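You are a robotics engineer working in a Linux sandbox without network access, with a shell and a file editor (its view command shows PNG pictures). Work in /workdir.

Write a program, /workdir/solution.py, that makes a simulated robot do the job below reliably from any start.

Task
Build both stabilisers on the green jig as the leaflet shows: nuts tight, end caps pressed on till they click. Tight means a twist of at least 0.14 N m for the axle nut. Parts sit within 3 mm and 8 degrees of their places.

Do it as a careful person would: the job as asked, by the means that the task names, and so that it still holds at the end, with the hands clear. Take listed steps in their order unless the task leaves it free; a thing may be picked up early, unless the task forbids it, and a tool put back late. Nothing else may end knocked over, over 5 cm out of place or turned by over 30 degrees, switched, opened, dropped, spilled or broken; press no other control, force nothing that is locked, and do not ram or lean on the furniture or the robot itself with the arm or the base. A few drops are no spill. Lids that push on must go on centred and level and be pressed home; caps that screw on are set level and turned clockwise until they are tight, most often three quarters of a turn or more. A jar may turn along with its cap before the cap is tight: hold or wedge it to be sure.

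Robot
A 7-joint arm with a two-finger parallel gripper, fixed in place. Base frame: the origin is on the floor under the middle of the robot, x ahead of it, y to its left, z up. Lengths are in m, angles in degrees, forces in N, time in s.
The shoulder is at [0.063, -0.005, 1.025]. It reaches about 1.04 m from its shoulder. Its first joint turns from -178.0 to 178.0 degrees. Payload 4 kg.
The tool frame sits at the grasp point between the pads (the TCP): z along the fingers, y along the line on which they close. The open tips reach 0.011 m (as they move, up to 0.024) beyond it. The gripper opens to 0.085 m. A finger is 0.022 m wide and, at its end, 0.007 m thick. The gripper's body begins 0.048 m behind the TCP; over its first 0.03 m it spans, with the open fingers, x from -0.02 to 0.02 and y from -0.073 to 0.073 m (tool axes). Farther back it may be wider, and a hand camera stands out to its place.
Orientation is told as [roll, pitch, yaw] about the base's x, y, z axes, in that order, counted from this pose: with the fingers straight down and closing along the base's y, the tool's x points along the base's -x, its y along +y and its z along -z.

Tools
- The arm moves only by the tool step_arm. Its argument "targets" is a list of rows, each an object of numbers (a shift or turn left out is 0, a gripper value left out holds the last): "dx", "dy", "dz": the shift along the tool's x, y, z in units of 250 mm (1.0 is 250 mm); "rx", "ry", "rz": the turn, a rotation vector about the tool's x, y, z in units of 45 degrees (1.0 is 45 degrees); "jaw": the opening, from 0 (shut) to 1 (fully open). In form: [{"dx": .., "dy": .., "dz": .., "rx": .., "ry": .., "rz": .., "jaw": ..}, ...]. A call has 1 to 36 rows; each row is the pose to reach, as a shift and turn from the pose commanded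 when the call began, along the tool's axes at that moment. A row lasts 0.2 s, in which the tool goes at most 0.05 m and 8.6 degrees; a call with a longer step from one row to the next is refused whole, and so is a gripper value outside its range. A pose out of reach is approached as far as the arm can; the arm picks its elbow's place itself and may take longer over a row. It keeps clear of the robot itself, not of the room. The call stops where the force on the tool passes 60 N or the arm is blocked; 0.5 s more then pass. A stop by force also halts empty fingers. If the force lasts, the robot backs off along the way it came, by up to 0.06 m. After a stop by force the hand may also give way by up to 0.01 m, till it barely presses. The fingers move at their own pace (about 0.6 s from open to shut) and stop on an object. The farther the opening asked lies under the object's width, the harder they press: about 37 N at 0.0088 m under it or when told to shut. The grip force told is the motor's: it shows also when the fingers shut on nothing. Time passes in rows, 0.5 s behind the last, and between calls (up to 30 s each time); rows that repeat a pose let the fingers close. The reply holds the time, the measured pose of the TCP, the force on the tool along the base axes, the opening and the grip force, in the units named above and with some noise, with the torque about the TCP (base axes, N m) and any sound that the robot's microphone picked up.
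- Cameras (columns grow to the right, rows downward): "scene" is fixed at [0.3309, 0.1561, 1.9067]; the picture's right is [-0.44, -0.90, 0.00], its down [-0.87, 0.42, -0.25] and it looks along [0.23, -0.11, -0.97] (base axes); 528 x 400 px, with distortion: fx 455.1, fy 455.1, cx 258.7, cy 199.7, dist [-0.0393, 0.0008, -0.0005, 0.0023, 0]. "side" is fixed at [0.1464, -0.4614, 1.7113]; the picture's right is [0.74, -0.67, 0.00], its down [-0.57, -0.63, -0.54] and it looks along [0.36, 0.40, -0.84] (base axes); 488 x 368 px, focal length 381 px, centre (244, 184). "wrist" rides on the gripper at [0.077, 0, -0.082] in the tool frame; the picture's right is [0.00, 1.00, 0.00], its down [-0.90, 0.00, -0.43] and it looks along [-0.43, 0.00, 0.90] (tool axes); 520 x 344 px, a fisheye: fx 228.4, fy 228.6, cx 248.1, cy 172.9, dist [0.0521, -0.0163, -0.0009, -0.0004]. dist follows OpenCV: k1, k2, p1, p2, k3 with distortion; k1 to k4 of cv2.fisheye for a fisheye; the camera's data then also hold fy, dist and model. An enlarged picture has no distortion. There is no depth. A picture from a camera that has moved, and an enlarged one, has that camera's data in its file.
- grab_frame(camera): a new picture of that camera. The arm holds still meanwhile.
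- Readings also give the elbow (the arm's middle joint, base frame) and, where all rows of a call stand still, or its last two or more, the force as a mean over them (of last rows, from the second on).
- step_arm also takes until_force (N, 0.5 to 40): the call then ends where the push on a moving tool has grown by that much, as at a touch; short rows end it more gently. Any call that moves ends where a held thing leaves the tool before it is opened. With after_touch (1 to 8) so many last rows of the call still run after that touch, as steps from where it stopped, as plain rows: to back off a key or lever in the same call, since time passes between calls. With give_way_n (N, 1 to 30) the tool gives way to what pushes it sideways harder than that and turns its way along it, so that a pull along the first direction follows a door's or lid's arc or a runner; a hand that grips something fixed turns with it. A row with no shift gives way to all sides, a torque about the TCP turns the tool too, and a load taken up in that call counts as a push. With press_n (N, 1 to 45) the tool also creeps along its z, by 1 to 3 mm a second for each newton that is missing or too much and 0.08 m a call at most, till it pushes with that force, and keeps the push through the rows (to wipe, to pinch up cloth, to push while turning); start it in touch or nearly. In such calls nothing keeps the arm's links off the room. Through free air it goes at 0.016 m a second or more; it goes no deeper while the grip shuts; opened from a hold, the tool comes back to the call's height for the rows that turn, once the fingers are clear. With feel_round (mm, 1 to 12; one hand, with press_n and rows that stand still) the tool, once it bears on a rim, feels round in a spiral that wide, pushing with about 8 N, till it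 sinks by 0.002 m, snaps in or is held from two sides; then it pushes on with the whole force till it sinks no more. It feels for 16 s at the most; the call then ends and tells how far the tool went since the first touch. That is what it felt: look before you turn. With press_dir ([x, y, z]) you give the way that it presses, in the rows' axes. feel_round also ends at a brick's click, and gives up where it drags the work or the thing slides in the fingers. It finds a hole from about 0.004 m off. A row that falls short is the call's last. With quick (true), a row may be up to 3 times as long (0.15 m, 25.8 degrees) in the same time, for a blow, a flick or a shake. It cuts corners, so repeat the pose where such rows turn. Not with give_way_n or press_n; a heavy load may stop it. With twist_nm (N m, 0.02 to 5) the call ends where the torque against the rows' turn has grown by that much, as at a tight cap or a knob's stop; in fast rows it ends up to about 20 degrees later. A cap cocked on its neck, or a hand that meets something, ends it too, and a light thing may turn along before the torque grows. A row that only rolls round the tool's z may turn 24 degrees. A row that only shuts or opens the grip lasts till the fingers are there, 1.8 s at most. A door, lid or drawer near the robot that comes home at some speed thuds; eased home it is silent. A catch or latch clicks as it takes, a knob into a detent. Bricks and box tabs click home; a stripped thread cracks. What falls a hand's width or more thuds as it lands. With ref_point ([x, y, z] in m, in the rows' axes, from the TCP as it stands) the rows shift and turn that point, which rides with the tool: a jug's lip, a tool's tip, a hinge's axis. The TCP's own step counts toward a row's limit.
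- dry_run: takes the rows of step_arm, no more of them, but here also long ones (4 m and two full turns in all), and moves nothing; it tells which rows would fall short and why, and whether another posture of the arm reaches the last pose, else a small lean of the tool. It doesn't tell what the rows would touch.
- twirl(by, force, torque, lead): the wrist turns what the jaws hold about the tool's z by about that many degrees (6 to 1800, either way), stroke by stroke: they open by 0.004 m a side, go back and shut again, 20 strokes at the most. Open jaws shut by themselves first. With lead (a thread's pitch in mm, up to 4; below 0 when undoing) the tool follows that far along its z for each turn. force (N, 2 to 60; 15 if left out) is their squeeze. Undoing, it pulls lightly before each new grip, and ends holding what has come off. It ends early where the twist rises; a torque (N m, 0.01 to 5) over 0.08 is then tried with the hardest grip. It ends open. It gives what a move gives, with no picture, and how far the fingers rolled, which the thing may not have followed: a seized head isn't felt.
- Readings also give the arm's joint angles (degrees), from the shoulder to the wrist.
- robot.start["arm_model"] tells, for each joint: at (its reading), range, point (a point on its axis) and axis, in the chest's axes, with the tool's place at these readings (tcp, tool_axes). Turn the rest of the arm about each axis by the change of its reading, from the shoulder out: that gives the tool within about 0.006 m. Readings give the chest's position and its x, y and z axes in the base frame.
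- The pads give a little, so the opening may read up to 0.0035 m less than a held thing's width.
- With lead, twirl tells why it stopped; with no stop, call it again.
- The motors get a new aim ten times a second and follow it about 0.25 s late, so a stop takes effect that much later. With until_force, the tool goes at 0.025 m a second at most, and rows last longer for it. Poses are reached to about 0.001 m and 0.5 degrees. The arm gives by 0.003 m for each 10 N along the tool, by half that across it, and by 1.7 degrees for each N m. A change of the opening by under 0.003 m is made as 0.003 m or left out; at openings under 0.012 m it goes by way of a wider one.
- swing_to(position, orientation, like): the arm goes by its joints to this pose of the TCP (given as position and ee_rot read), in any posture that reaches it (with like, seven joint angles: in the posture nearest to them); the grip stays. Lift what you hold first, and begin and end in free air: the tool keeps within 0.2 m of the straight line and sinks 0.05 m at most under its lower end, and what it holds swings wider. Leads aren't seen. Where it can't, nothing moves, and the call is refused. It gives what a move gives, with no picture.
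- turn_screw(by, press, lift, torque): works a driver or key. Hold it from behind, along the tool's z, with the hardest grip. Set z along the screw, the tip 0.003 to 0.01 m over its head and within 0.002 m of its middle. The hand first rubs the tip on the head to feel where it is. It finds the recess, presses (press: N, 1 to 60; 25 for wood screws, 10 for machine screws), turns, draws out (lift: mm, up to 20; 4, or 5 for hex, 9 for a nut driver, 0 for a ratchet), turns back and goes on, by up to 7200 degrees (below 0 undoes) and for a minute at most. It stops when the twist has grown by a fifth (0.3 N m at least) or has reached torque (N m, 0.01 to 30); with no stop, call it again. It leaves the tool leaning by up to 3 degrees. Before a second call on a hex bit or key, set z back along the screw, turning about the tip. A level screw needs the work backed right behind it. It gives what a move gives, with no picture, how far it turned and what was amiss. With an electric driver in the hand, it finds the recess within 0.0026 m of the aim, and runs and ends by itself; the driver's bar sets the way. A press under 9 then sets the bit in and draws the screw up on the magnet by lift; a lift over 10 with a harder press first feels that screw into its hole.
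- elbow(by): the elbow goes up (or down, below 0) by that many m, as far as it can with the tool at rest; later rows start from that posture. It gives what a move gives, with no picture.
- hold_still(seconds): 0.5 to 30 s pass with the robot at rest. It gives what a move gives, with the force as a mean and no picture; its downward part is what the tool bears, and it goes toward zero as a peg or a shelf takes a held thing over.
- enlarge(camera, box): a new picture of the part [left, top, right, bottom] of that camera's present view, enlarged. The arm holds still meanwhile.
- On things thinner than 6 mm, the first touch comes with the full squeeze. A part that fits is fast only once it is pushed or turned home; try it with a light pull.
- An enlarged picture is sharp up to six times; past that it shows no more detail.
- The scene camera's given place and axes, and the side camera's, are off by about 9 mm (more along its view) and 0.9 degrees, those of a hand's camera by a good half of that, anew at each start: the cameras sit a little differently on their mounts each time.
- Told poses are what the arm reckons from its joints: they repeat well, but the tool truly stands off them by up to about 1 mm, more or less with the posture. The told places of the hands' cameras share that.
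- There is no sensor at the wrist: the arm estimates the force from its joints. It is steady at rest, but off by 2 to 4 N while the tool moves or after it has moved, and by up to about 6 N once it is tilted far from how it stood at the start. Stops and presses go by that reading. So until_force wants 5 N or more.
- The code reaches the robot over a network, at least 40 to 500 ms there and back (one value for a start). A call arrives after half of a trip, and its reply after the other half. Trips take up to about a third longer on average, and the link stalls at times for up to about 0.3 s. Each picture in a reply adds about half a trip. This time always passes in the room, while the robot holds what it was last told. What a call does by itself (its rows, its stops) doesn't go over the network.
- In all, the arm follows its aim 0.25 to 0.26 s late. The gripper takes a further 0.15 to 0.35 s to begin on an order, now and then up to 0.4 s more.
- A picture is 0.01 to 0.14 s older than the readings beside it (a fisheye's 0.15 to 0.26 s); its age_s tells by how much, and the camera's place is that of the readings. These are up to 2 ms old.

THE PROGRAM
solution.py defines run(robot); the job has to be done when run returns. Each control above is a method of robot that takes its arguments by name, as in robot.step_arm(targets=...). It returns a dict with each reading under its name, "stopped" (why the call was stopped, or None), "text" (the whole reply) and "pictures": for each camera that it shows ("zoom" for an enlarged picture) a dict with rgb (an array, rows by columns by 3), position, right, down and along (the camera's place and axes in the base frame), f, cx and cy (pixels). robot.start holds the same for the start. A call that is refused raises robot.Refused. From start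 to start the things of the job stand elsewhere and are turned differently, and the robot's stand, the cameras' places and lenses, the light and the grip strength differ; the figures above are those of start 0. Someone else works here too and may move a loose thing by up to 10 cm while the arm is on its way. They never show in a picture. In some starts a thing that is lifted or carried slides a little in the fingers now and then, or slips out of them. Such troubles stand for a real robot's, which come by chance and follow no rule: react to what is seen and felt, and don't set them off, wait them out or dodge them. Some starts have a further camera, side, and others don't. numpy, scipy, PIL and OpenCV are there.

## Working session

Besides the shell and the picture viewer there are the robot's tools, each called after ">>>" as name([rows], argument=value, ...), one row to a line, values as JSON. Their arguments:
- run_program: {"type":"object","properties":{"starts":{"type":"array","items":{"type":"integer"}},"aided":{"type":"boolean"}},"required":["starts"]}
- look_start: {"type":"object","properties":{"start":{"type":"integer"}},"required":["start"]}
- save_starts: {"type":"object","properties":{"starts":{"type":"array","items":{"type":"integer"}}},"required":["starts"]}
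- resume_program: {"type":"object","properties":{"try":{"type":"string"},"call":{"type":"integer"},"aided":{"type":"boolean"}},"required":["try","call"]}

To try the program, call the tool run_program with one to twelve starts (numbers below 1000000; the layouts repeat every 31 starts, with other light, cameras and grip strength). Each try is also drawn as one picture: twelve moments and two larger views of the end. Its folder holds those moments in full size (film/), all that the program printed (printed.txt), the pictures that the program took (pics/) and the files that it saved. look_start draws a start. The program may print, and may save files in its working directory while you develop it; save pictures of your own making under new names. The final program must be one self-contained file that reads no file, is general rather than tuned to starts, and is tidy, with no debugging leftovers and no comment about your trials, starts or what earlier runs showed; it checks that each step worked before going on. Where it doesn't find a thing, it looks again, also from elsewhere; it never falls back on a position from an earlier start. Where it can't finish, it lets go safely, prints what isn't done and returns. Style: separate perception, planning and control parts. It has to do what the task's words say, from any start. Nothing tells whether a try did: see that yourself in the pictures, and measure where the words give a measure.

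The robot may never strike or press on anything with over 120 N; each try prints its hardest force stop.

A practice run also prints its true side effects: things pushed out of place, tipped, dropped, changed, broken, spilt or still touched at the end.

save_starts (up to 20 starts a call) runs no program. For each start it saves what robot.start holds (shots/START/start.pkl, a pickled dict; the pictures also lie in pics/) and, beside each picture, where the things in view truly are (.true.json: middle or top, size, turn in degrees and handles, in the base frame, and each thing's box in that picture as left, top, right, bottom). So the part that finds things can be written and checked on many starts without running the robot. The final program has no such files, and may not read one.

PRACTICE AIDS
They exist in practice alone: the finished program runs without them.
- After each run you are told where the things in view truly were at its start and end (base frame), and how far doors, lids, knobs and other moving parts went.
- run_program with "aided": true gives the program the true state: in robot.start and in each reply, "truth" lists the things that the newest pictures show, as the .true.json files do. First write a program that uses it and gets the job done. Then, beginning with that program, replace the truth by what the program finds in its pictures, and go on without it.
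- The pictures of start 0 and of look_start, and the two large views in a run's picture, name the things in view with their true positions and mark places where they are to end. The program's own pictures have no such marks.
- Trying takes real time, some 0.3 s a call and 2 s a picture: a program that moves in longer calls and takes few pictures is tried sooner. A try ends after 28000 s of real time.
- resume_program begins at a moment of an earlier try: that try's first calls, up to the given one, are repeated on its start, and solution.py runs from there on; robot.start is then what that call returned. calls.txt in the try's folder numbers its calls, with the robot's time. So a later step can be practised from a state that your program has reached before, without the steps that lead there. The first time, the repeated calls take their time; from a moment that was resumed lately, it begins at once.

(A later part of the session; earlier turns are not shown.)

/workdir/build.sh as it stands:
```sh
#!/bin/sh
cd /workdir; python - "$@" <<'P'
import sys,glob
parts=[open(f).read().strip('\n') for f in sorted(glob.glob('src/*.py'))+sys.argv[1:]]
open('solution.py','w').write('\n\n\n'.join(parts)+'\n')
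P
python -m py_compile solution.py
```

```bash
cd /workdir; ./build.sh; wc -l solution.py; sed -n 1,560p solution.py
```

```text
2168 solution.py
"""Builds the two stabilisers on the green jig, in the order of the leaflet.

The hand camera finds the jig, on whose sockets it and the arm are calibrated. The loose parts
are found by fitting their models to its pictures. Each part is measured again from close by,
picked up, measured in the fingers, put on, and looked at on the jig before the next is begun.

Lengths are in mm and angles in degrees; poses are 4 x 4 matrices. The file goes from geometry
and models through perception, planning and control to the job itself.
"""
import contextlib
import functools
import itertools
import operator
from collections import Counter
from dataclasses import dataclass

import cv2
import numpy as np
from scipy import ndimage
from scipy.optimize import least_squares
from scipy.spatial.distance import cdist
from scipy.spatial.transform import Rotation


# ======================================================================================
# Geometry
# ======================================================================================

UP = np.array([0.0, 0.0, 1.0])
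LEVEL = np.eye(3)[:2]
inverse = np.linalg.inv
norm = np.linalg.norm
first = operator.itemgetter(0)


def frame(axes, place):
    pose = np.eye(4)
    pose[:3, :3], pose[:3, 3] = axes, place
    return pose


def shift(x=0.0, y=0.0, z=0.0):
    return frame(np.eye(3), (x, y, z))


def turn(axis, degrees):
    i, j = {"x": (1, 2), "y": (2, 0), "z": (0, 1)}[axis]
    c, s = np.cos(np.radians(degrees)), np.sin(np.radians(degrees))
    pose = np.eye(4)
    pose[i, i], pose[i, j], pose[j, i], pose[j, j] = c, -s, s, c
    return pose


def small_motion(values):
    """The pose for a shift (three values) and a rotation vector (three values)."""
    return frame(Rotation.from_rotvec(values[3:], degrees=True).as_matrix(), values[:3])


def motion_values(pose):
    return np.r_[pose[:3, 3], Rotation.from_matrix(pose[:3, :3]).as_rotvec(degrees=True)]


def placed(pose, points):
    return np.asarray(points, float) @ pose[:3, :3].T + pose[:3, 3]


def unit(vectors):
    return vectors / np.maximum(norm(vectors, axis=-1, keepdims=True), 1e-9)


def heading(vector):
    return np.degrees(np.arctan2(vector[1], vector[0]))


def wrapped(angle, period=360.0):
    return (angle + period / 2) % period - period / 2


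def angle_between(a, b):
    return np.degrees(np.arccos(np.clip(unit(a) @ unit(b), -1, 1)))


def tilt_of(pose):
    return angle_between(pose[:3, 2], UP)


def swing(a, b):
    """The shortest rotation that takes direction a to direction b."""
    return Rotation.from_rotvec(unit(np.cross(a, b)) * angle_between(a, b), degrees=True).as_matrix()


def levelled(pose):
    return frame(swing(pose[:3, 2], UP) @ pose[:3, :3], pose[:3, 3])


def raised(pose, height):
    return shift(z=height) @ pose


def along(a, b, step):
    """Evenly spaced points between a and b."""
    a, b = np.asarray(a, float), np.asarray(b, float)
    count = max(1, int(round(norm(b - a) / step)))
    return a + (b - a) * ((np.arange(count) + 0.5) / count)[:, None]


class Round:
    """A body of revolution about z with a convex section: (radius, height) pairs from below."""

    def __init__(self, *profile, bore=0.0, at=np.eye(4)):
        self.at, self.back = at, inverse(at)
        self.starts = np.array([(bore, profile[0][1]), *profile, (bore, profile[-1][1])], float)
        self.ends = np.roll(self.starts, -1, 0)
        if not bore:
            self.starts, self.ends = self.starts[:-1], self.ends[:-1]
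        self.normals = unit(self.ends - self.starts) @ [[0, -1], [1, 0]]
        self.offsets = (self.normals * self.ends).sum(1)

    def distance(self, points, overshoot=0.0):
        local = placed(self.back, points)
        radius, height = np.hypot(local[..., 0], local[..., 1]), local[..., 2]
        return np.max([radius * n[0] + height * n[1] - offset - overshoot * abs(n[1])
                       for n, offset in zip(self.normals, self.offsets)], axis=0)

    def _ring(self, radius, height, step):
        angles = np.linspace(0, 2 * np.pi, 4 * int(np.pi * radius / step / 2 + 1), endpoint=False)
        outward = np.c_[np.cos(angles), np.sin(angles), np.zeros(len(angles))]
        return radius * outward + height * UP, outward

    def edges(self, eye, step):
        """Points and tangents of the creases, and of the outline as seen from the eye."""
        eye = placed(self.back, eye)
        points, tangents = [], []
        for corner, below, above in zip(self.ends, self.normals, np.roll(self.normals, -1, 0)):
            ring, outward = self._ring(*corner, step)
            facing = [((eye - ring) * (n[0] * outward + n[1] * UP)).sum(1) > 0 for n in (below, above)]
            drawn = ((facing[0] != facing[1]) | (below @ above < 0.85)) & (corner[0] > 0)
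            points.append(ring[drawn])
            tangents.append(np.cross(UP, outward[drawn]))
        for a, b, n, offset in zip(self.starts, self.ends, self.normals, self.offsets):
            cosine = (offset - n[1] * eye[2]) / (n[0] * np.hypot(*eye[:2]) + 1e-9)
            for side in (-1, 1) if abs(cosine) < 1 else ():
                angle = np.arctan2(eye[1], eye[0]) + side * np.arccos(cosine)
                plane = np.array([[np.cos(angle), np.sin(angle), 0], UP])
                points.append(along(a, b, step) @ plane)
                tangents.append(np.tile(unit(b - a) @ plane, (len(points[-1]), 1)))
        return placed(self.at, np.vstack(points)), np.vstack(tangents) @ self.at[:3, :3].T

    def skin(self, step):
        """Points and normals spread over the surface."""
        points, normals = [], []
        for a, b, n in zip(self.starts, self.ends, self.normals):
            for radius, height in along(a, b, step):
                ring, outward = self._ring(radius, height, step)
                points.append(ring)
                normals.append(n[0] * outward + n[1] * UP)
        return placed(self.at, np.vstack(points)), np.vstack(normals) @ self.at[:3, :3].T


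class Prism:
    """A convex polygon (corners anticlockwise) drawn out along z from low to high."""

    def __init__(self, corners, low, high, at=np.eye(4)):
        corners = np.array(corners, float)
        self.foot, self.top = (placed(at, np.c_[corners, np.full(len(corners), z)]) for z in (low, high))
        axis = at[:3, 2]
        walls = unit(np.cross(np.roll(self.foot, -1, 0) - self.foot, axis))
        self.normals = np.vstack([walls, -axis, axis])
        self.offsets = (self.normals * np.vstack([self.foot, self.foot[0], self.top[0]])).sum(1)
        self.is_end = np.r_[np.zeros(len(walls)), 1, 1]

    def distance(self, points, overshoot=0.0):
        return (self.normals @ points.T - (self.offsets + overshoot * self.is_end)[:, None]).max(0)

    def edges(self, eye, step):
        lines = [*zip(self.foot, np.roll(self.foot, -1, 0)), *zip(self.top, np.roll(self.top, -1, 0)),
                 *zip(self.foot, self.top)]
        points = [along(a, b, step) for a, b in lines]
        tangents = [np.tile(unit(b - a), (len(p), 1)) for (a, b), p in zip(lines, points)]
        return np.vstack(points), np.vstack(tangents)

    def skin(self, step):
        following = np.roll(np.arange(len(self.foot)), -1)
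        faces = [np.array([self.foot[i], self.foot[j], self.top[j], self.top[i]]) for i, j in enumerate(following)]
        points, normals = [], []
        for face, normal in zip([*faces, self.foot, self.top], self.normals):
            side = unit(face[1] - face[0])
            axes = np.array([side, np.cross(normal, side)])
            flat = (face - face[0]) @ axes.T
            spans = [along([low], [high], step)[:, 0] for low, high in zip(flat.min(0), flat.max(0))]
            grid = face[0] + np.array(list(itertools.product(*spans))) @ axes
            points.append(grid[self.distance(grid) < 0.01])
            normals.append(np.tile(normal, (len(points[-1]), 1)))
        return np.vstack(points), np.vstack(normals)


def tube(radius, low, high, x=0.0, y=0.0, bore=0.0):
    return Round((radius, low), (radius, high), bore=bore, at=shift(x, y))


def box(xs, ys, zs, at=np.eye(4)):
    (x0, x1), (y0, y1) = sorted(xs), sorted(ys)
    return Prism([(x0, y0), (x1, y0), (x1, y1), (x0, y1)], *sorted(zs), at=at)


def hexagon(across_flats, low, high):
    """A hexagonal prism with two flats facing along x."""
    angles = np.radians(np.arange(30, 390, 60))
    return Prism(across_flats / np.sqrt(3) * np.c_[np.cos(angles), np.sin(angles)], low, high)


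class Shape:
    """Solids joined together, less some holes."""

    def __init__(self, solids, holes=(), step=1.0, spacing=1.8):
        self.solids, self.holes, self.step, self.spacing = list(solids), list(holes), step, spacing
        points, normals = map(np.vstack, zip(*(solid.skin(spacing) for solid in self.solids)))
        outside = (self.distance(points + 0.2 * normals) > 0.1) & (self.distance(points) < 0.05)
        self.points, self.normals = points[outside], normals[outside]
        rims = np.vstack([solid.edges(1e4 * UP, spacing)[0] for solid in self.solids])
        self.hull = np.vstack([self.points, rims])
        self.low, self.high = self.hull.min(0), self.hull.max(0)
        self.middle = (self.low + self.high) / 2
        self.radius = norm(self.hull - self.middle, axis=1).max()

    def distance(self, points):
        """Signed distance from the surface; beside corners it errs on the near side."""
        distance = np.min([solid.distance(points) for solid in self.solids], axis=0)
        for hole in self.holes:
            distance = np.maximum(distance, -hole.distance(points, overshoot=0.5))
        return distance

    def hides(self, points, eye):
        """Which of the points this shape hides from the eye."""
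        rays = unit(eye - points) + 1e-12
        crossings = (np.array([self.low - 0.1, self.high + 0.1])[..., None] - points.T) / rays.T
        enter, leave = np.maximum(crossings.min(0).max(0), 0), crossings.max(0).min(0)
        lengths = enter[:, None] + np.r_[0.4, 1:12:1.2, 12:2 * self.radius:min(2 * self.step, 3.5)]
        ray, sample = np.nonzero(lengths < leave[:, None])
        inside = self.distance(points[ray] + lengths[ray, sample, None] * rays[ray]) < -0.04
        return np.bincount(ray[inside], minlength=len(points)) > 0

    def visible_edges(self, eye, step):
        points, tangents = map(np.vstack, zip(*(body.edges(eye, step) for body in self.solids + self.holes)))
        seen = (np.abs(self.distance(points)) < 0.05) & ~self.hides(points, eye)
        return points[seen], tangents[seen]


# ======================================================================================
# Models of the parts, the jig, the kit boards and the hand
# ======================================================================================

SIDEWAYS = frame([[0, 0, 1], [1, 0, 0], [0, 1, 0]], (0, 0, 0))  # draws a (y, z) section out along x
POINTING_DOWN = turn("y", 180)
FULL_OPENING = 85.0

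PLATE_HEIGHT = 22.0
SOCKET_HEIGHT = 7.5
SOCKETS = [(-72.0, -48.0), (72.0, -48.0)]
STATION_NAMES = ["left", "right"]
POST_OFFSET = 130.0
POST_HEIGHT = 121.0
PIN_TOP = 134.0
BOARD_HEIGHT = 12.0
TIP_HEIGHT = 89.0  # of a bolt in its socket
BRACKET_RISE = 60.3
THREAD_LEAD = 1.5
SNUG_TORQUES = (0.2, 0.18, 0.16)  # N m; the lesser ones are for a grip that slips on the nut
FINAL_TORQUE = 0.4  # N m; the wrist's estimate is rough, so this lies well above what counts as tight


@dataclass(eq=False)
class Kind:
    """A kind of part. Its frame has z along the bolt, from the face that goes down."""
    name: str
    shape: Shape
    colours: tuple
    width: float  # between the pads
    grip: tuple  # the ends (y, z) of the line that the pads should cover
    leans: tuple  # the least and the greatest lean of the hand with which it can be fitted
    period: int = 0  # the turn about z after which it looks the same; 0 if it is round
    reversible: bool = False

    @property
    def height(self):
        return self.shape.high[2]

    @property
    def is_small(self):
        return self.shape.radius < 30

    @property
    def clearance(self):
        """How high above things it is carried, which allows for its sliding down in the fingers."""
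        return max(30.0, 0.6 * self.height)

    @property
    def steadiness(self):
        """The tilt from which it safely rocks back to standing."""
        return 0.45 * heading((self.height / 2, self.shape.high[0]))


def _wheel():
    rim = tube(44.9, 0, 24.6, bore=40.8)
    tyre = Round((52.9, 0), (57.5, 6.3), (57.5, 18.3), (52.9, 24.6), bore=44.9)
    return Shape([tube(16, 0, 37, bore=7.5), rim, tyre], step=1.5)


def _bracket():
    start, foot, knee, end, rise, thickness, mitre = -16.1, 31.7, 93.3, 149.5, BRACKET_RISE, 3.9, 1.6
    under = [(start, 0), (foot, 0), (knee, rise), (end, rise)]
    over = [(y - mitre * (y in (foot, knee)), z + thickness) for y, z in under]
    lengths = [Prism([under[i], under[i + 1], over[i + 1], over[i]], -15, 15, SIDEWAYS) for i in range(3)]
    return Shape(lengths, [tube(5.6, 0, thickness), tube(5.9, rise, rise + thickness, y=POST_OFFSET)], step=1.5)


def _bolt():
    return Shape([hexagon(17, 0, 6.1), tube(11.5, 6.1, 8.1), Round((4.9, 8.1), (4.9, 86.7), (4, 88))])


def _cap():
    body = Round((9, 0), (9, 11.7), (7.7, 15.2), (7.1, 15.9), (4.2, 17.5), (1, 17.9))
    return Shape([body], [tube(5.3, 0, 14.4)], step=0.7)


def _ring(radius, bore, height):
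    return Shape([tube(radius, 0, height, bore=bore)], step=0.7)


STEEL = ("steel", "white")
BOLT = Kind("bolt", _bolt(), STEEL, 9.8, ((0, 33), (0, 61)), (0, 0), period=60)
BUSH = Kind("bush", _ring(6.95, 5.3, 38), ("brass",), 13.9, ((0, 18), (0, 38)), (-35, 10), reversible=True)
WHEEL = Kind("wheel", _wheel(), STEEL + ("black",), 32.0, ((0, 24), (0, 37)), (-40, 10))
WASHER = Kind("washer", _ring(12, 5.4, 2.5), STEEL, 24.0, ((0, -3), (0, 5.5)), (-30, 10), reversible=True)
SPACER = Kind("spacer", _ring(9.5, 5.4, 12), ("blue",), 19.0, ((0, 2), (0, 12)), (-35, 10), reversible=True)
BRACKET = Kind("bracket", _bracket(), ("black", "steel"), 30.0, ((58, 28.5), (72, 42)), (-30, -10), period=360)
NUT = Kind("nut", Shape([hexagon(17.05, 0, 10)], [tube(5.25, 0, 10)], step=0.7), STEEL, 17.0,
           ((0, 2), (0, 10)), (-30, 10), period=60, reversible=True)
CAP = Kind("cap", _cap(), ("red",), 18.0, ((0, 3), (0, 12)), (-20, 10))

# The leaflet's steps, each with the height of the part's seat above the jig's plate.
STEPS = [(BOLT, TIP_HEIGHT - BOLT.height), (BUSH, 9.1), (WHEEL, 9.1), (WASHER, 47.1), (SPACER, 49.6),
         (BRACKET, 61.6), (WASHER, 65.6), (NUT, 68.1), (CAP, 80.0)]

# The jig's frame lies in the middle of the plate's top, with y from the sockets to the posts.
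SOCKET = Shape([tube(17, 0, SOCKET_HEIGHT)], [hexagon(17.75, 0, SOCKET_HEIGHT)])
JIG = Shape([box((-140, 140), (-100, 100), (-PLATE_HEIGHT, 0)),
             *(tube(17, 0, SOCKET_HEIGHT, x, y) for x, y in SOCKETS),
             *(tube(11, 0, POST_HEIGHT, x, y + POST_OFFSET) for x, y in SOCKETS),
             *(tube(4.5, POST_HEIGHT, PIN_TOP, x, y + POST_OFFSET) for x, y in SOCKETS)], step=5)
BOLT_HEAD = Shape([hexagon(17, 0, 6.1), tube(11.6, 6.1, 8.1)])
BOLT_TIP = Shape([Round((4.9, -8), (4.9, -1.3), (4, 0))], step=0.4)


@functools.cache
def board_shape(side):
    """A kit board with its rests and pegs. The left one (side -1) mirrors the right one."""
    def block(x, y, half_x, half_y, height):
        return box((side * x - half_x, side * x + half_x), (y - half_y, y + half_y), (0, height))

    return Shape([box((-165, 165), (-80, 80), (-BOARD_HEIGHT, 0)), tube(14.3, 0, 6, side * 10, 45, bore=10.5),
                  tube(4, 0, 14, side * 12), *(tube(3.5, 0, 6, side * x, -50) for x in (-90, -40, 12)),
                  block(-40, 0, 2.8, 15, 9), block(-40, 50, 2.8, 15, 9),
                  block(-135, -45, 10, 12, 12), block(-135, 58, 10, 6, 72)], step=2.5)


def tip_reach(opening):
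    """How far the finger tips stand beyond the TCP; they swing on 57 mm links."""
    return np.sqrt(57.15 ** 2 - (opening / 2 - 4.9) ** 2) - 32.8


@functools.cache
def finger_shape(narrow, wide):
    """The room, in the tool's frame, that the fingers sweep between two openings."""
    tip, inner, outer = tip_reach(narrow), narrow / 2, wide / 2
    return Shape([solid for side in (-1, 1) for solid in (
        box((-11, 11), (side * inner, side * (outer + 7)), (tip - 38, tip)),
        box((-13.5, 13.5), (side * (inner + 7), side * (outer + 14.5)), (tip - 48, tip - 6.5)))], step=2, spacing=3)


@functools.cache
def hand_shape(opening):
    """The hand behind the fingers: knuckles, body and camera."""
    knuckle, back = opening / 2 + 30, tip_reach(opening) - 48
    section = [(-75, -90), (75, -90), (75, -60), (knuckle, back), (-knuckle, back), (-75, -60)]
    gap = box((-30, 30), (-opening / 2 - 12, opening / 2 + 12), (-48, 0))
    return Shape([Prism(section, -20, 20, SIDEWAYS), tube(45, -320, -72), box((-62, 112), (-22, 22), (-175, -72))],
                 [gap], step=4, spacing=8)


# ======================================================================================
# Perception: fitting models to pictures
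# ======================================================================================

class View:
    """An undistorted picture with the pose of its camera (x right, y down, z ahead)."""

    def __init__(self, rgb, pose, focal, centre, tool=None, screens=()):
        self.rgb, self.pose, self.focal, self.centre = rgb, pose, focal, np.array(centre, float)
        self.tool = tool
        self.screens = list(screens)  # (shape, pose) of things that block the sight
        self.smooth = cv2.GaussianBlur(rgb.astype(np.float32), (0, 0), 0.9)
        self._fields = {}

    @property
    def eye(self):
        return self.pose[:3, 3]

    def project(self, points):
        local = (np.asarray(points, float) - self.eye) @ self.pose[:3, :3]
        return self.centre + self.focal * local[..., :2] / np.maximum(local[..., 2:], 1.0)

    def drawn(self, pose, points, tangents):
        """Pixels and normals of the edge points of a shape that has this pose."""
        pixels = self.project(placed(pose, points))
        ahead = unit(self.project(placed(pose, points + 0.1 * tangents)) - pixels)
        return pixels, ahead @ [[0, -1], [1, 0]]

    def rays(self, pixels):
        flat = (np.asarray(pixels, float) - self.centre) / self.focal
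        return np.concatenate([flat, np.ones_like(flat[..., :1])], axis=-1) @ self.pose[:3, :3].T

    def on_plane(self, pixels, point, normal=UP):
        """Where the pixels' rays meet the plane through the point."""
        rays = self.rays(pixels)
        return self.eye + rays * (((point - self.eye) @ normal) / (rays @ normal))[..., None]

    def shows(self, pixels, margin=3):
        return np.all((pixels >= margin) & (pixels <= np.array(self.rgb.shape[1::-1]) - 1 - margin), axis=-1)

    def pixel_size(self, point):
        return max((point - self.eye) @ self.pose[:3, 2], 1.0) / self.focal

    def blocked(self, points):
        hidden = np.zeros(len(points), bool)
        for shape, pose in self.screens:
            back = inverse(pose)
            hidden |= shape.hides(placed(back, points), placed(back, self.eye))
        return hidden

    def colours(self, pixels):
        pixels = pixels.astype(np.float32)
        return cv2.remap(self.smooth, pixels[..., 0], pixels[..., 1], cv2.INTER_LINEAR,
                         borderMode=cv2.BORDER_REPLICATE)

    def masks(self):
        """The pixels of each colour, judged mostly by the ratios of their channels."""
        red, green, blue = np.moveaxis(np.log(self.smooth + 8), -1, 0)
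        redness, blueness, brightness = red - green, blue - green, self.smooth.mean(-1)
        grey = (np.abs(redness + 0.03) < 0.14) & (np.abs(blueness - 0.03) < 0.17)
        brass = (redness > 0.29) & (blueness < np.minimum(-0.3, -0.5 * redness))
        bore = (brightness < 36) & (redness > 0.04) & (blueness < 0)
        return {"steel": grey & (brightness >= 60), "white": grey & (brightness >= 145),
                "wood": (np.abs(redness - 0.2) < 0.13) & (np.abs(blueness + 0.35) < 0.22),
                "black": (np.abs(blueness - 0.1) < 0.25) & (brightness < np.where(np.abs(redness) < 0.17, 60, 42)),
                "green": (2 * redness + blueness < -0.27) & (np.maximum(redness, blueness) < 0.07),
                "blue": (blueness > 0.22) & (redness < 0.1) & (brightness > 25),
                "red": (redness > 0.4) & (blueness > -0.25 * redness) & (brightness > 25),
                "brass": brass | bore}

    def brush(self, size, point):
        """A square of pixels that is this wide at the point."""
        return np.ones((int(size / self.pixel_size(point)) | 1,) * 2, np.uint8)

    def silhouette(self, shape, pose):
        pixels = self.project(placed(pose, shape.hull))
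        mask = np.zeros(self.rgb.shape[:2], np.uint8)
        mask[tuple(np.round(pixels[self.shows(pixels, 0)]).astype(int).T[::-1])] = 1
        if not mask.any():
            return mask
        return cv2.morphologyEx(mask, cv2.MORPH_CLOSE, self.brush(2 * shape.spacing, placed(pose, shape.middle)))

    def edge_field(self, scale):
        """Edge directions of the picture shrunk by scale, as the cosine and sine of twice the
        normal's angle, each times a weight that nears one on every clear edge."""
        if scale not in self._fields:
            small = cv2.resize(self.rgb.astype(np.float32), None, fx=1 / scale, fy=1 / scale,
                               interpolation=cv2.INTER_AREA)
            small = cv2.GaussianBlur(small, (0, 0), 0.7)
            gx, gy = (cv2.Sobel(small, cv2.CV_32F, *order, scale=1 / 8) for order in ((1, 0), (0, 1)))
            xx, yy, xy = (gx * gx).sum(2), (gy * gy).sum(2), (gx * gy).sum(2)
            floor = 30 + 0.15 * cv2.dilate(xx + yy, np.ones((3, 3)))
            self._fields[scale] = np.dstack([xx - yy, 2 * xy]) / (xx + yy + floor)[..., None]
        return self._fields[scale]


def doubled(normals):
    """Unit normals in the form that the edge field has."""
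    return np.c_[normals[:, 0] ** 2 - normals[:, 1] ** 2, 2 * normals.prod(1)].astype(np.float32)


class Outline:
    """The edges of a shape that a view should show."""

    def __init__(self, view, shape, pose, screened=True, step=None):
        step = step or shape.step
        points, tangents = shape.visible_edges(placed(inverse(pose), view.eye), step)
        world = placed(pose, points)
        pixels = view.project(world)
        spread = pixels * view.pixel_size(placed(pose, shape.middle)) / step
        weights = 1 / np.maximum(1 - cdist(spread, spread) / 1.3, 0).sum(1)  # edges that coincide count once
        seen = view.shows(pixels) & ~view.blocked(world) if screened else slice(None)
        self.view, self.total = view, weights.sum()
        self.points, self.tangents, self.weights = points[seen], tangents[seen], weights[seen]

    def drawn(self, pose):
        return self.view.drawn(pose, self.points, self.tangents)

    def measure(self, pose, reach):
        """Look up to reach pixels to each side of every edge point for an edge of the picture.
        Gives the pixels found, the normals, how far off they lie and how clear they are."""
        pixels, normals = self.drawn(pose)
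        steps = np.arange(-reach - 2, reach + 3)
        line = pixels[:, None] + steps[:, None] * normals[:, None]
        sideways = (normals @ [[0, -1], [1, 0]])[:, None]
        left, right = self.view.colours(line - sideways), self.view.colours(line + sideways)
        middle = (left + right + self.view.colours(line)) / 3
        across = norm(middle[:, 2:] - middle[:, :-2], axis=-1) / 2
        lengthwise = norm(right - left, axis=-1)[:, 2:-2] / 2
        before, peak, after = across[:, :-2], across[:, 1:-1], across[:, 2:]
        clarity = np.clip((peak ** 2 - 6 * lengthwise ** 2) / (peak ** 2 + 9), 0, 1)
        clarity *= (peak >= before) & (peak >= after)
        merit = clarity * np.sqrt(peak) * np.exp(-(steps[2:-2] / reach) ** 2)
        best = np.arange(len(pixels)), merit.argmax(1)
        bend = np.minimum(before[best] - 2 * peak[best] + after[best], -1e-6)
        offsets = best[1] - reach + np.clip((before[best] - after[best]) / (2 * bend), -0.5, 0.5)
        return pixels + offsets[:, None] * normals, normals, offsets, clarity[best]


def support(outlines, pose):
    """The share of the outlines that the pictures bear out, with all directions counting alike."""
    borne, expected = np.zeros((2, 2)), 1e-3 * np.eye(2)
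    for outline in (outline for outline in outlines if len(outline.points)):
        _, normals, offsets, clarity = outline.measure(pose, 3)
        borne += normals.T * outline.weights * clarity * np.exp(-(offsets / 1.8) ** 4) @ normals
        expected += normals.T * outline.weights @ normals * max(1, 0.35 * outline.total / outline.weights.sum())
    return np.sqrt(max(np.linalg.det(borne), 0) / np.linalg.det(expected))


def slide(views, shape, pose, reach, grain, plane=LEVEL):
    """Slide the shape by up to reach, along the plane's two directions, to where its outline best
    matches the pictures at a coarseness of grain. Gives the match (at most one) and that pose."""
    steps = np.arange(-np.ceil(reach / grain), np.ceil(reach / grain) + 1) * grain
    offsets = np.stack(np.meshgrid(steps, steps), axis=-1).reshape(-1, 2) @ plane
    match, expected = np.zeros(len(offsets)), 1.0
    for view in views:
        outline = Outline(view, shape, pose, screened=False, step=max(shape.step, 1.5 * grain, shape.radius / 30))
        size = view.pixel_size(placed(pose, shape.middle))
        pixels, normals = outline.drawn(pose)
        expected += max(outline.weights[view.shows(pixels)].sum(), 0.5 * outline.total / len(views))
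        near = view.shows(pixels, -reach / size)
        if not near.any():
            continue
        scale = max(1, int(round(grain / size)))
        local = ((placed(pose, outline.points[near]) - view.eye) @ view.pose[:3, :3]).astype(np.float32)
        moves = (offsets @ view.pose[:3, :3]).astype(np.float32)
        x, y, z = (np.add.outer(moves[:, axis], local[:, axis]) for axis in range(3))
        zoom = np.float32(view.focal / scale) / np.maximum(z, 1)
        left, top = ((view.centre + 0.5) / scale - 0.5).astype(np.float32)
```

```bash
cd /workdir; sed -n 561,1100p solution.py
```

```text
        field = cv2.remap(view.edge_field(scale), left + x * zoom, top + y * zoom, cv2.INTER_LINEAR)
        template = (doubled(normals) * outline.weights[:, None])[near].astype(np.float32)
        match += field.reshape(len(offsets), -1) @ template.ravel()
    return match.max() / expected, shift(*offsets[match.argmax()]) @ pose


def refine(views, shape, pose, slack, axes=np.eye(3), reach=1.2):
    """Fit the shape's pose to the edges in the views, from up to reach away. Slack tells how
    freely it may shift along and turn about the axes. Gives the share of its edges that the
    pictures bear out, and the pose."""
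    pivot = frame(axes, placed(pose, shape.middle))
    rest, slack = inverse(pivot) @ pose, np.maximum(slack, 1e-4)
    size = np.mean([view.pixel_size(pivot[:3, 3]) for view in views])

    def posed(values):
        return pivot @ small_motion(values) @ rest

    values, outlines = np.zeros(6), []
    for count, share in enumerate((1, 1, 0.7, 0.5, 0.35, 0.25, 0, 0)):
        pixels = max(2, int(round(share * reach / size)))
        if count % 3 == 0:
            outlines = [Outline(view, shape, posed(values)) for view in views]
            outlines = [outline for outline in outlines if len(outline.points) >= 8]
            if not outlines:
                return 0.0, pose
        current, nudged = posed(values), [posed(values + 0.01 * axis) for axis in np.eye(6)]
        rows, errors = [np.diag(1 / slack)], [-values / slack]
        for outline in outlines:
            _, normals, offsets, clarity = outline.measure(current, pixels)
            drawn = outline.view.project(np.array([placed(p, outline.points) for p in (current, *nudged)]))
            weights = np.sqrt(clarity * outline.weights) / (1 + (offsets / (0.6 * pixels)) ** 2) / (0.5 * pixels)
            rows.append(((drawn[1:] - drawn[0]) * normals).sum(-1).T / 0.01 * weights[:, None])
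            errors.append(offsets * weights)
        values = values + np.linalg.lstsq(np.vstack(rows), np.concatenate(errors), rcond=None)[0]
    return support(outlines, posed(values)), posed(values)


def turned_to_head(views, pose, turns=range(-30, 30)):
    """The bolt's pose, turned to match the corners of its head that show beneath the flange."""
    def evidence(candidate):
        total, count = 0.0, 5
        for view in views:
            eye = placed(inverse(candidate), view.eye)
            points, tangents = BOLT_HEAD.solids[0].edges(eye, 0.25)
            seen = ~BOLT_HEAD.hides(points, eye)
            pixels, normals = view.drawn(candidate, points[seen], tangents[seen])
            for step in (-1, 0, 1):
                at = (pixels + step * normals).T[::-1]
                field = [ndimage.map_coordinates(view.edge_field(1)[..., k], at, order=1) for k in (0, 1)]
                total += (np.transpose(field) * doubled(normals)).sum()
            count += len(pixels)
        return total / np.sqrt(count)

    return max((pose @ turn("z", angle) for angle in turns), key=evidence)


# ======================================================================================
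# Perception: what is known of the scene
# ======================================================================================

@dataclass(eq=False)
class Part:
    kind: Kind
    pose: np.ndarray
    score: float = 1.0  # how well the pictures bear it out

    @property
    def middle(self):
        return placed(self.pose, self.kind.shape.middle)

    def coincides_with(self, other):
        return other.kind is self.kind and norm(other.middle - self.middle) < 0.8 * self.kind.width


@dataclass
class Station:
    """One of the jig's two places."""
    name: str
    socket: np.ndarray
    tip: np.ndarray  # the top of its bolt
    served: bool = False  # whether the next part has been brought, so that it may be on already

    def seat(self, height):
        return raised(self.tip, height - TIP_HEIGHT)


class Scene:
    """What is known of the bench and the things on it."""

    def __init__(self):
        self.jig = None
        self.stations = []
        self.boards = []  # (shape, pose)
        self.spots = []  # where a part might be set down
        self.clutter = []  # where things lie that have no model
        self.loose = []
        self.fitted = []
        self.phantoms = []  # parts that a closer look did not bear out

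    @property
    def bench(self):
        return self.jig[2, 3] - PLATE_HEIGHT

    @property
    def parts(self):
        return self.loose + self.fitted

    def missing(self):
        """How many parts of each kind are not accounted for."""
        return Counter(kind for kind, _ in STEPS * len(SOCKETS)) - Counter(part.kind for part in self.parts)

    def ground(self):
        """The height map without any parts."""
        return self.terrain(*self.parts)

    def terrain(self, *without):
        """The height map of all that is known, but for these parts."""
        parts = [(part.kind.shape, part.pose) for part in self.parts if part not in without]
        bodies = [(JIG, self.jig)] + self.boards + parts
        return Terrain(self.jig, np.vstack([placed(pose, shape.hull) for shape, pose in bodies]))


# ======================================================================================
# Perception: calibrating the camera and the arm
# ======================================================================================

@dataclass
class Sighting:
    """A socket as one view shows it."""
    view: View
    number: int
    pose: np.ndarray
    sensitivity: np.ndarray  # of the arm, in the posture of that view


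def joint_sensitivity(model, joints):
    """The motion of the tool, in its own frame, for one degree of each joint (a column each)."""
    chain, hinges = np.eye(4), []
    for point, axis, angle in zip(1000 * np.array(model["point"]), np.array(model["axis"]), joints - model["at"]):
        hinges.append(placed(chain, [point, point + axis]))
        chain = chain @ small_motion(np.r_[point, angle * axis]) @ shift(*-point)
    tool = chain @ frame(np.transpose(model["tool_axes"]), 1000 * np.array(model["tcp"]))
    return np.transpose([np.r_[np.radians(np.cross(a, b)), b - a] for a, b in placed(inverse(tool), hinges)])


def calibrate(sightings):
    """From sightings taken from several sides, find how the camera is off its given place and how
    the joints are off their readings. Gives those corrections, both sockets and the misfit."""
    marks = tube(17, 0, SOCKET_HEIGHT).edges(1e4 * UP, 15)[0]
    noise, likely_offset = 0.3, 0.05

    def sockets(values):
        places = values[6:12].reshape(2, 3)
        return [shift(*place) @ turn("z", heading(places[1] - places[0])) for place in places]

    def misfit(values):
        correction, poses, offsets = small_motion(values[:6]), sockets(values), values[12:]
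        errors = []
        for sighting in sightings:
            view, bias = sighting.view, small_motion(sighting.sensitivity @ offsets)
            camera = view.tool @ bias @ inverse(view.tool) @ view.pose @ correction
            points = placed(inverse(view.pose) @ sighting.pose, marks)
            error = placed(inverse(camera) @ poses[sighting.number], marks) - points
            depth = (error * unit(points)).sum(1, keepdims=True) * unit(points)
            errors.append(error - 0.9 * depth)
        return np.r_[np.ravel(errors), noise * offsets / likely_offset]

    guesses = [np.mean([sighting.pose[:3, 3] for sighting in sightings if sighting.number == number], axis=0)
               for number in (0, 1)]
    result = least_squares(misfit, np.r_[np.zeros(6), np.ravel(guesses), np.zeros(7)], loss="soft_l1", f_scale=noise)
    return small_motion(result.x[:6]), result.x[12:], sockets(result.x), np.sqrt(np.mean(result.fun[:-7] ** 2))


def white_balance(sightings):
    """Gains for the three channels that turn the sockets' tops a middle grey."""
    marks = tube(13.5, SOCKET_HEIGHT - 0.1, SOCKET_HEIGHT).edges(1e4 * UP, 3)[0]
    greys = [seen.view.colours(seen.view.project(placed(seen.pose, marks))[None])[0] for seen in sightings]
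    return 115 / np.median(np.vstack(greys), axis=0)


# ======================================================================================
# Perception: finding things
# ======================================================================================

SURE, DOUBTFUL = 0.6, 0.36  # scores of a fit above which it is trusted and below which it is not used
score_of = operator.attrgetter("score")


def disc(size):
    return cv2.getStructuringElement(cv2.MORPH_ELLIPSE, (int(size) | 1,) * 2)


def find_jig(view):
    """The jig's pose, first from the size of a green patch and then from its edges, or None."""
    mask = view.masks["green"].astype(np.uint8)
    mask = cv2.morphologyEx(mask, cv2.MORPH_OPEN, np.ones((3, 3), np.uint8))
    best, found = 0.4, None
    for contour in cv2.findContours(mask, cv2.RETR_EXTERNAL, cv2.CHAIN_APPROX_NONE)[0]:
        size = int(np.sqrt(cv2.contourArea(contour)) / 4)
        if size < 12:
            continue
        patch = cv2.morphologyEx(cv2.fillPoly(np.zeros_like(mask), [contour], 1), cv2.MORPH_OPEN, disc(size))
        if not patch.any():
            continue
        flat = view.on_plane(np.argwhere(patch)[:, ::-1], view.eye - UP) - view.eye
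        centre, sides, angle = cv2.minAreaRect(flat[:, :2].astype(np.float32))
        depth = np.sqrt(np.prod((JIG.high - JIG.low)[:2]) / np.prod(sides))
        yaw = angle + 90 * (sides[1] > sides[0])
        guesses = [shift(*(view.eye + depth * scale * np.r_[centre, -1])) @ turn("z", yaw + half + extra)
                   for scale in (0.97, 1, 1.03, 1.06, 1.09) for half in (0, 180) for extra in (-3, 0, 3)]
        pose = max((slide([view], JIG, guess, 30, 3) for guess in guesses), key=first)[1]
        share, pose = refine([view], JIG, pose, (20, 20, 20, 0, 0, 5), reach=6)
        if share > best:
            best, found = share, pose
    return found


def find_board(views, jig, side):
    """The kit board on this side of the jig, as its shape and pose, or None."""
    shape, middle = board_shape(side), jig @ shift(side * 330, -110, BOARD_HEIGHT - PLATE_HEIGHT)
    views = [view for view in views if view.shows(view.project(placed(middle, shape.hull))).mean() > 0.05]

    def best(matches):
        return max((refine(views, shape, pose, (9, 9, 0, 0, 0, 3), reach=3) for _, pose in matches), key=first)

    turned = [slide(views, shape, middle @ turn("z", yaw), 95, 2.5) for yaw in np.arange(-18, 19, 1.5)]
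    fit = best(sorted(turned, key=first)[-4:])
    # The long edges and the grain match anywhere along the board, so its place that way is tried by itself.
    share, pose = max(fit, best(slide(views, shape, fit[1] @ shift(x), 10, 2.5) for x in range(-120, 121, 20)),
                      key=first)
    return (shape, pose) if share > 0.15 else None


@functools.cache
def resting_poses(kind, upright):
    """The ways that a part may rest on the origin, either upright or not. Each comes once for
    every point along the part's spine; these points are given too."""
    def spread(tilts, yaws, spins=(0,)):
        return [turn("z", yaw) @ turn("y", tilt) @ turn("z", spin)
                for tilt, yaw, spin in itertools.product(tilts, yaws, spins)]

    spine = [kind.shape.middle]
    if kind is BRACKET:
        spine = [(0, y, np.interp(y, (32, 93), (2, 62))) for y in range(-6, 140, 8)]
        rests = [(0, 0)] if upright else [(0, -10), (0, -19), (0, -28), (0, 10), (90, 0), (-90, 0), (180, -28)]
        turns = [turn("z", yaw) @ turn("y", roll) @ turn("x", pitch)
                 for yaw in range(0, 360, 3) for roll, pitch in rests]
    elif kind is BOLT:
        spine = [(0, 0, z) for z in range(8, 88, 7)]
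        turns = spread([0], [0]) if upright else spread([7, 14, 22, 30, 40, 50, 60, 72, 85, 95], range(0, 360, 4))
    elif kind is WHEEL:
        spine = [(0, 0, 30)]
        turns = spread([0], [0]) + spread([10], range(0, 360, 60)) if upright else spread([22, 164], range(0, 360, 30))
    elif upright:
        turns = spread([0, 180] if kind is CAP else [0], [0], range(0, kind.period or 1, 12))
    elif kind is CAP:
        turns = spread([90, 104], range(0, 360, 15)) + spread([30, 150], range(0, 360, 30))
    else:
        spins = range(0, kind.period or 1, 30)
        turns = spread([90], range(0, 180, 15)) + spread([25, 55], range(0, 360, 30), spins)
    poses = []
    for pose in turns:
        points = placed(pose, kind.shape.hull)
        lowest = points[:, 2].min()
        poses.append(shift(*-points[points[:, 2] < lowest + 1, :2].mean(0), -lowest) @ pose)
    return np.repeat(poses, len(spine), axis=0), np.vstack([placed(pose, spine) for pose in poses])


class Search:
    """Looks for parts in one view: patches of their colour suggest them, and their edges decide."""

    def __init__(self, view, ground, bench):
        self.view, self.ground, self.bench = view, ground, bench
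        self.middle = view.on_plane(np.array(view.rgb.shape[1::-1]) / 2, bench * UP)
        self.explained = np.zeros(view.rgb.shape[:2], np.uint8)
        self._patches = {}

    def explain(self, part):
        """No other part is sought where this one shows."""
        view, shape = self.view, part.kind.shape
        for solid in shape.solids:
            pixels = view.project(placed(part.pose, solid.edges(1e4 * UP, 3)[0]))
            cv2.fillConvexPoly(self.explained, cv2.convexHull(np.round(pixels).astype(np.int32)), 1)

    def patches(self, colour):
        """The mask of the patches too wide for a part, and the thickest pixels of the others."""
        if colour not in self._patches:
            mask, cell = self.view.masks[colour], 1.5
            scale = self.view.pixel_size(self.middle) / cell
            small = cv2.resize(mask.astype(np.uint8), None, fx=scale, fy=scale, interpolation=cv2.INTER_AREA)
            wide = cv2.morphologyEx(cv2.morphologyEx(small, cv2.MORPH_CLOSE, disc(3)), cv2.MORPH_OPEN, disc(44 / cell))
            filled = cv2.morphologyEx(small & ~wide, cv2.MORPH_CLOSE, disc(13 / cell))
            heat = cv2.GaussianBlur(filled.astype(np.float32), (0, 0), 5 / cell, borderType=cv2.BORDER_CONSTANT)
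            peaks = (heat >= cv2.dilate(heat, disc(15 / cell))) & (heat > 0.3)
            seeds = (cv2.connectedComponentsWithStats(peaks.astype(np.uint8))[3][1:] + 0.5) / scale - 0.5
            self._patches[colour] = cv2.resize(wide, mask.shape[::-1]) > 0, seeds[self.view.shows(seeds)]
        return self._patches[colour]

    def is_open(self, seed):
        return not self.explained[int(seed[1]), int(seed[0])]

    def seeds(self, kind):
        seeds = []
        for colour in STEEL if kind.colours[0] in STEEL else kind.colours[:1]:
            seeds += [seed for seed in self.patches(colour)[1] if self.is_open(seed) and
                      all(norm(seed - other) * self.view.pixel_size(self.middle) > 3 for other in seeds)]
        return seeds

    def likeness(self, kind, pose):
        """How well the part's silhouette and the patch of its colours cover each other."""
        view = self.view
        inside = view.silhouette(kind.shape, pose)
        around = cv2.dilate(inside, view.brush(7, pose[:3, 3])) > inside
        coloured = np.any([view.masks[colour] for colour in kind.colours], axis=0)
        spill = (around & coloured & ~self.patches(kind.colours[0])[0] & (self.explained == 0)).sum()
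        share = (inside & coloured).sum() / (inside.sum() + 0.5 * spill + 1)
        return share ** 0.6 if kind is BUSH else share  # much of a bush mirrors the wood

    def guesses(self, kind, seed, upright):
        """The resting poses at the seed that cover the most of the part's colours."""
        view, shape = self.view, kind.shape
        poses, marks = resting_poses(kind, upright)
        feet = np.array([view.on_plane(seed, marks + (self.bench + level) * UP) - marks
                         for level in (PLATE_HEIGHT, BOARD_HEIGHT, 0)])
        misfits = [np.abs(self.ground.heights(foot, 2 if kind is WASHER else -5) - foot[:, 2]) // 2 for foot in feet]
        poses = poses.copy()
        poses[:, :3, 3] += feet[np.argmin(misfits, axis=0), np.arange(len(poses))]
        chosen = np.linspace(0, len(shape.points) - 1, 150).astype(int)
        turns = poses[:, :3, :3].transpose(0, 2, 1)
        pixels = view.project(shape.points[chosen] @ turns + poses[:, None, :3, 3]).astype(np.float32)
        facing = np.maximum(-(turns @ unit(view.rays(seed))) @ shape.normals[chosen].T, 0)
        coloured = np.any([view.masks[colour] for colour in kind.colours], axis=0)
        worth = np.where(self.patches(kind.colours[0])[0], 0, 2 * coloured - 1).astype(np.float32)
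        cover = (facing * cv2.remap(worth, pixels[..., 0], pixels[..., 1], cv2.INTER_NEAREST)).sum(1)
        return poses[np.argsort(-cover)[:12 if upright else 60]]

    def fitted(self, kind, guess, upright):
        view, shape = self.view, kind.shape
        tilt, depth = 8 * (kind is WHEEL or not upright), shape.radius / 25
        share, pose = refine([view], shape, guess, (3, 3, depth, tilt, tilt, 8), reach=1 + depth)
        shown = view.shows(view.project(placed(pose, shape.points))).mean()
        return Part(kind, pose, share * np.sqrt(self.likeness(kind, pose) * shown))

    def candidates(self, kind, upright):
        """(part, seed) pairs for the open patches that may be such a part."""
        grain = 0.6 + kind.shape.radius / 90
        for seed in self.seeds(kind):
            matches = [slide([self.view], kind.shape, guess, 7, grain) for guess in self.guesses(kind, seed, upright)]
            for match, pose in sorted(matches, key=first)[-1 if upright else -3:]:
                if match > 0.2:
                    yield self.fitted(kind, pose, upright), seed


def find_parts(views, scene, wanted=None):
    """The parts that the views show besides the known ones; wanted tells how many of each kind at most."""
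    ground = scene.ground()
    searches = [Search(view, ground, scene.bench) for view in views]
    for search, part in itertools.product(searches, scene.parts):
        search.explain(part)
    wanted, found, pool = Counter(wanted or scene.missing()), [], []
    large, small = [WHEEL, BRACKET], [BOLT, BUSH, WASHER, SPACER, NUT, CAP]
    for kinds, upright, least in [(large, True, 0.45), (small, True, 0.45), (large + small, False, 0.3)]:
        pool += [(part, search, seed) for kind in kinds if wanted[kind] for search in searches
                 for part, seed in search.candidates(kind, upright)]
        for part, search, seed in sorted(pool, key=lambda entry: -entry[0].score):
            doubt = 0.1 * max(sum(map(part.coincides_with, scene.phantoms)) - 1, 0)
            if (part.score > least + doubt and wanted[part.kind] and search.is_open(seed)
                    and not any(map(part.coincides_with, scene.parts + found))):
                found.append(part)
                wanted[part.kind] -= 1
                for other in searches:
                    other.explain(part)
    return found


def pinpoint(views, part):
    """The part fitted afresh to views from several sides, scored by the view that agrees least."""
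    kind, shape = part.kind, part.kind.shape
    grain = 0.5 + shape.radius / 80

    def matched(pose, heights):
        return max((slide(views, shape, raised(pose, z), 7 + 0.4 * abs(z), grain) for z in heights), key=first)

    def turned(pose, axis, angles):
        pivot = shift(*placed(pose, shape.middle)) @ turn("z", heading(pose[:3, 2]))
        return [pivot @ turn(axis, angle) @ inverse(pivot) @ pose for angle in angles]

    def polished(pose, slack):
        pose = refine(views, shape, turned_to_head(views, pose) if kind is BOLT else pose, slack, reach=1.5 * grain)[1]
        # The arm's reckoning differs a little between the views, so each may shift the part by itself.
        return Part(kind, pose, min(refine([view], shape, pose, (0.3, 0.3, 0, 0, 0, 0))[0] for view in views))

    def fitted(pose):
        pose = refine(views, shape, pose, (3, 3, 3, 8, 8, 8), reach=3 * grain)[1]
        if np.radians(tilt_of(pose)) * shape.radius < 1.1:
            return polished(levelled(pose), (2, 2, 2, 0, 0, 4))
        return polished(pose, (2, 2, 2, 4, 4, 4))

    def best(guesses):
        return max(map(fitted, guesses), key=score_of)

    def leading(matches):
        return [pose for _, pose in sorted(matches, key=first)[-6:]]

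    flips = turned(part.pose, "y", (0, 180) if kind is CAP else (0,))
    guesses = [matched(pose, range(-24, 43, 3))[1] for pose in flips]
    if tilt_of(part.pose) > 3:
        angles = np.arange(-7, 8) * min(150 / shape.radius, 6)
        headed = leading(matched(pose, [0]) for pose in turned(guesses[0], "z", angles))[-1]
        guesses += leading(matched(pose, range(-12, 13, 3)) for pose in turned(headed, "y", angles))
    fits = [best(guesses)]
    if fits[0].score < SURE:
        fits.append(polished(part.pose, (2, 2, 0, 0, 0, 4)))
        if kind.is_small:
            rests = [shift(*(part.middle - middle)) @ pose
                     for upright in (True, False) for pose, middle in zip(*resting_poses(kind, upright))]
            fits.append(best([fits[0].pose] + leading(matched(pose, range(-6, 7, 3)) for pose in rests)))
    return max(fits, key=score_of)


def find_held(view, kind, expected):
    """The part in the fingers, where it may have slid or swivelled from its expected pose.
    One view tells a swivel poorly, so a fit counts for less the more of it it needs."""
    shape, axes = kind.shape, view.tool[:3, :3]
    pads = frame(axes, placed(expected, (0, *np.mean(kind.grip, axis=0))))
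    step, grain, reach = min(150 / shape.radius, 8), 0.5 + shape.radius / 80, min(shape.radius, 45)
    sideways = unit(np.cross(axes[:, 1], UP))
    plane = np.array([sideways * 7 / reach, np.cross(axes[:, 1], sideways)])

    def matched(swivel):
        pose = pads @ turn("y", swivel) @ inverse(pads) @ expected
        spins = (0, 15, 30, -15) if kind is NUT else (0,)
        return max((slide([view], shape, pose @ turn("z", spin), reach, grain, plane) for spin in spins), key=first)

    def fitted(pose):
        share, pose = refine([view], shape, pose, (2, 0.5, 2, 0.5, 2, 0.5), axes, 2 * grain)
        return Part(kind, pose, share)

    def merit(fit):
        swivel, travel = angle_between(fit.pose[:3, 2], expected[:3, 2]), fit.middle - placed(expected, shape.middle)
        return fit.score - min(swivel / 70 + norm(travel) / 90, 0.17)

    matches = sorted(map(matched, np.arange(-(40 // step), 40 // step + 1) * step), key=first)[-4:]
    matches += [matched(0), slide([view], shape, expected, 4, grain / 2)]
    fit = max(map(fitted, [expected] + [pose for _, pose in matches]), key=merit)
    sight = unit(fit.middle - view.eye)
    return max([fit] + [fitted(shift(*depth * sight) @ fit.pose) for depth in (-6, -3, 0, 3, 6)], key=merit)


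def find_on_bolt(view, kind, seat, top):
    """The part as it best fits the view anywhere from its seat up to this far above it."""
    spins = range(0, 60, 10) if kind is NUT else (0,)
    grain = 0.4 + kind.shape.radius / 100
    pose = max((slide([view], kind.shape, raised(seat, z) @ turn("z", spin), 1, grain)
                for z in np.arange(-1, top, 1.5 * grain) for spin in spins), key=first)[1]
    return Part(kind, *refine([view], kind.shape, pose, (0.3, 0.3, 2, 2, 2, 4))[::-1])


def find_cocked(view, kind, tip):
    """The part as it best fits the view if it hangs askew on the bolt's tip."""
    guesses = [raised(tip, -3) @ turn("z", yaw) @ turn("y", tilt) @ turn("z", -yaw)
               for yaw in range(0, 360, 15) for tilt in (8, 16, 24, 32)]
    matches = sorted((slide([view], kind.shape, guess, 6, 0.8) for guess in guesses), key=first)[-4:]
    fits = [refine([view], kind.shape, pose, (2, 2, 2, 8, 8, 4), reach=2) for _, pose in matches]
    return Part(kind, *max(fits, key=first)[::-1])


def coverage(views, colours, points, size):
    """For each point, the greatest share that these colours have of a square round it in any view."""
    shares = np.zeros(len(points))
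    for view in views:
        side = len(view.brush(size, view.on_plane(view.centre, points[0])))
        mask = np.any([view.masks[colour] for colour in colours], axis=0)
        share, pixels = cv2.blur(mask.astype(np.float32), (side, side)), view.project(points)
        shown = view.shows(pixels, side / 3)
        shares[shown] = np.maximum(shares[shown], share[tuple(pixels[shown].astype(int).T[::-1])])
    return shares


def chart(views, jig):
    """Places on the bench with nothing but wood round them, and places taken up by strange things."""
    def grid(step, height):
        return placed(jig, list(itertools.product(range(-640, 641, step), range(-220, 161, step), [height])))

    spots, clutter = grid(20, -PLATE_HEIGHT), grid(8, 0)
    return (spots[coverage(views, ("wood",), spots, 90) > 0.85],
            clutter[coverage(views, ("wood", "green", "steel", "black"), clutter, 40) < 0.5])


# ======================================================================================
# Planning
# ======================================================================================

class Reach:
    """Which poses of the tool the arm takes with ease, elbow up."""
    UPPER_ARM, FOREARM, HAND = 420.0, 314.0, 310.0
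    # Farther to the left, a low elbow nears the mast on the robot's stand, and a high one the mast's head.
    MAST_BEARINGS = (90.0, 62.0)

    def __init__(self, start):
        joints = np.array(start["arm_model"]["point"])
        self.shoulder = 1000 * (np.array(start["chest position"]) + (*joints[0][:2], joints[1][2]))

    def bearing(self, point):
        return heading(point[:2] - self.shoulder[:2])

    def coordinates(self, pose):
        """The wrist's bearing, distance and height from the shoulder, then the tool's tilt
        (two values) and its roll, which is nought with the camera on the far side."""
        wrist = placed(pose, (0, 0, -self.HAND)) - self.shoulder
        axes = (turn("z", -heading(wrist)) @ pose)[:3, :3]
        tilt = swing(-UP, axes[:, 2])
        return np.r_[heading(wrist), norm(wrist[:2]), wrist[2],
                     Rotation.from_matrix(tilt).as_rotvec(degrees=True)[:2], heading(tilt.T @ axes[:, 0])]

    def pose_at(self, coordinates):
        bearing, distance, height, tilt_x, tilt_y, roll = coordinates
        return (shift(*self.shoulder) @ turn("z", bearing) @ small_motion([distance, 0, height, tilt_x, tilt_y, 0])
                @ turn("z", roll + 180) @ POINTING_DOWN @ shift(z=self.HAND))

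    def strain(self, pose):
        """Nought in the middle of the joints' ranges, a few near their ends, infinite beyond."""
        wrist = placed(pose, (0, 0, -self.HAND)) - self.shoulder
        span = norm(wrist)
        if not 295 < span < 724:
            return np.inf
        elevation, excess = np.arcsin(wrist[2] / span), self.UPPER_ARM ** 2 - self.FOREARM ** 2
        upper_slope = np.degrees(elevation + np.arccos((span ** 2 + excess) / (2 * self.UPPER_ARM * span)))
        fore_slope = np.degrees(elevation - np.arccos((span ** 2 - excess) / (2 * self.FOREARM * span)))
        x, y, z = (turn("y", fore_slope) @ turn("z", -heading(wrist)) @ pose)[:3, :3].T
        hinge = np.array([0, -z[2], z[1]])
        twist, bend, roll = heading(hinge[1:]), np.degrees(np.arccos(z[0])), heading((-hinge @ y, hinge @ x))
        shares = np.array([twist / 100, (bend - 62) / 50, roll / 150, max(upper_slope - 60, 0) / 22,
                           max(span - 660, 0) / 64])
        if np.abs(shares).max() >= 1:
            return np.inf
        trespass = max(heading(wrist) - np.interp(upper_slope, (45, 70), self.MAST_BEARINGS), 0)
        return 3 * (shares ** 4).sum() + shares[2] ** 2 + (trespass / 4) ** 2
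```

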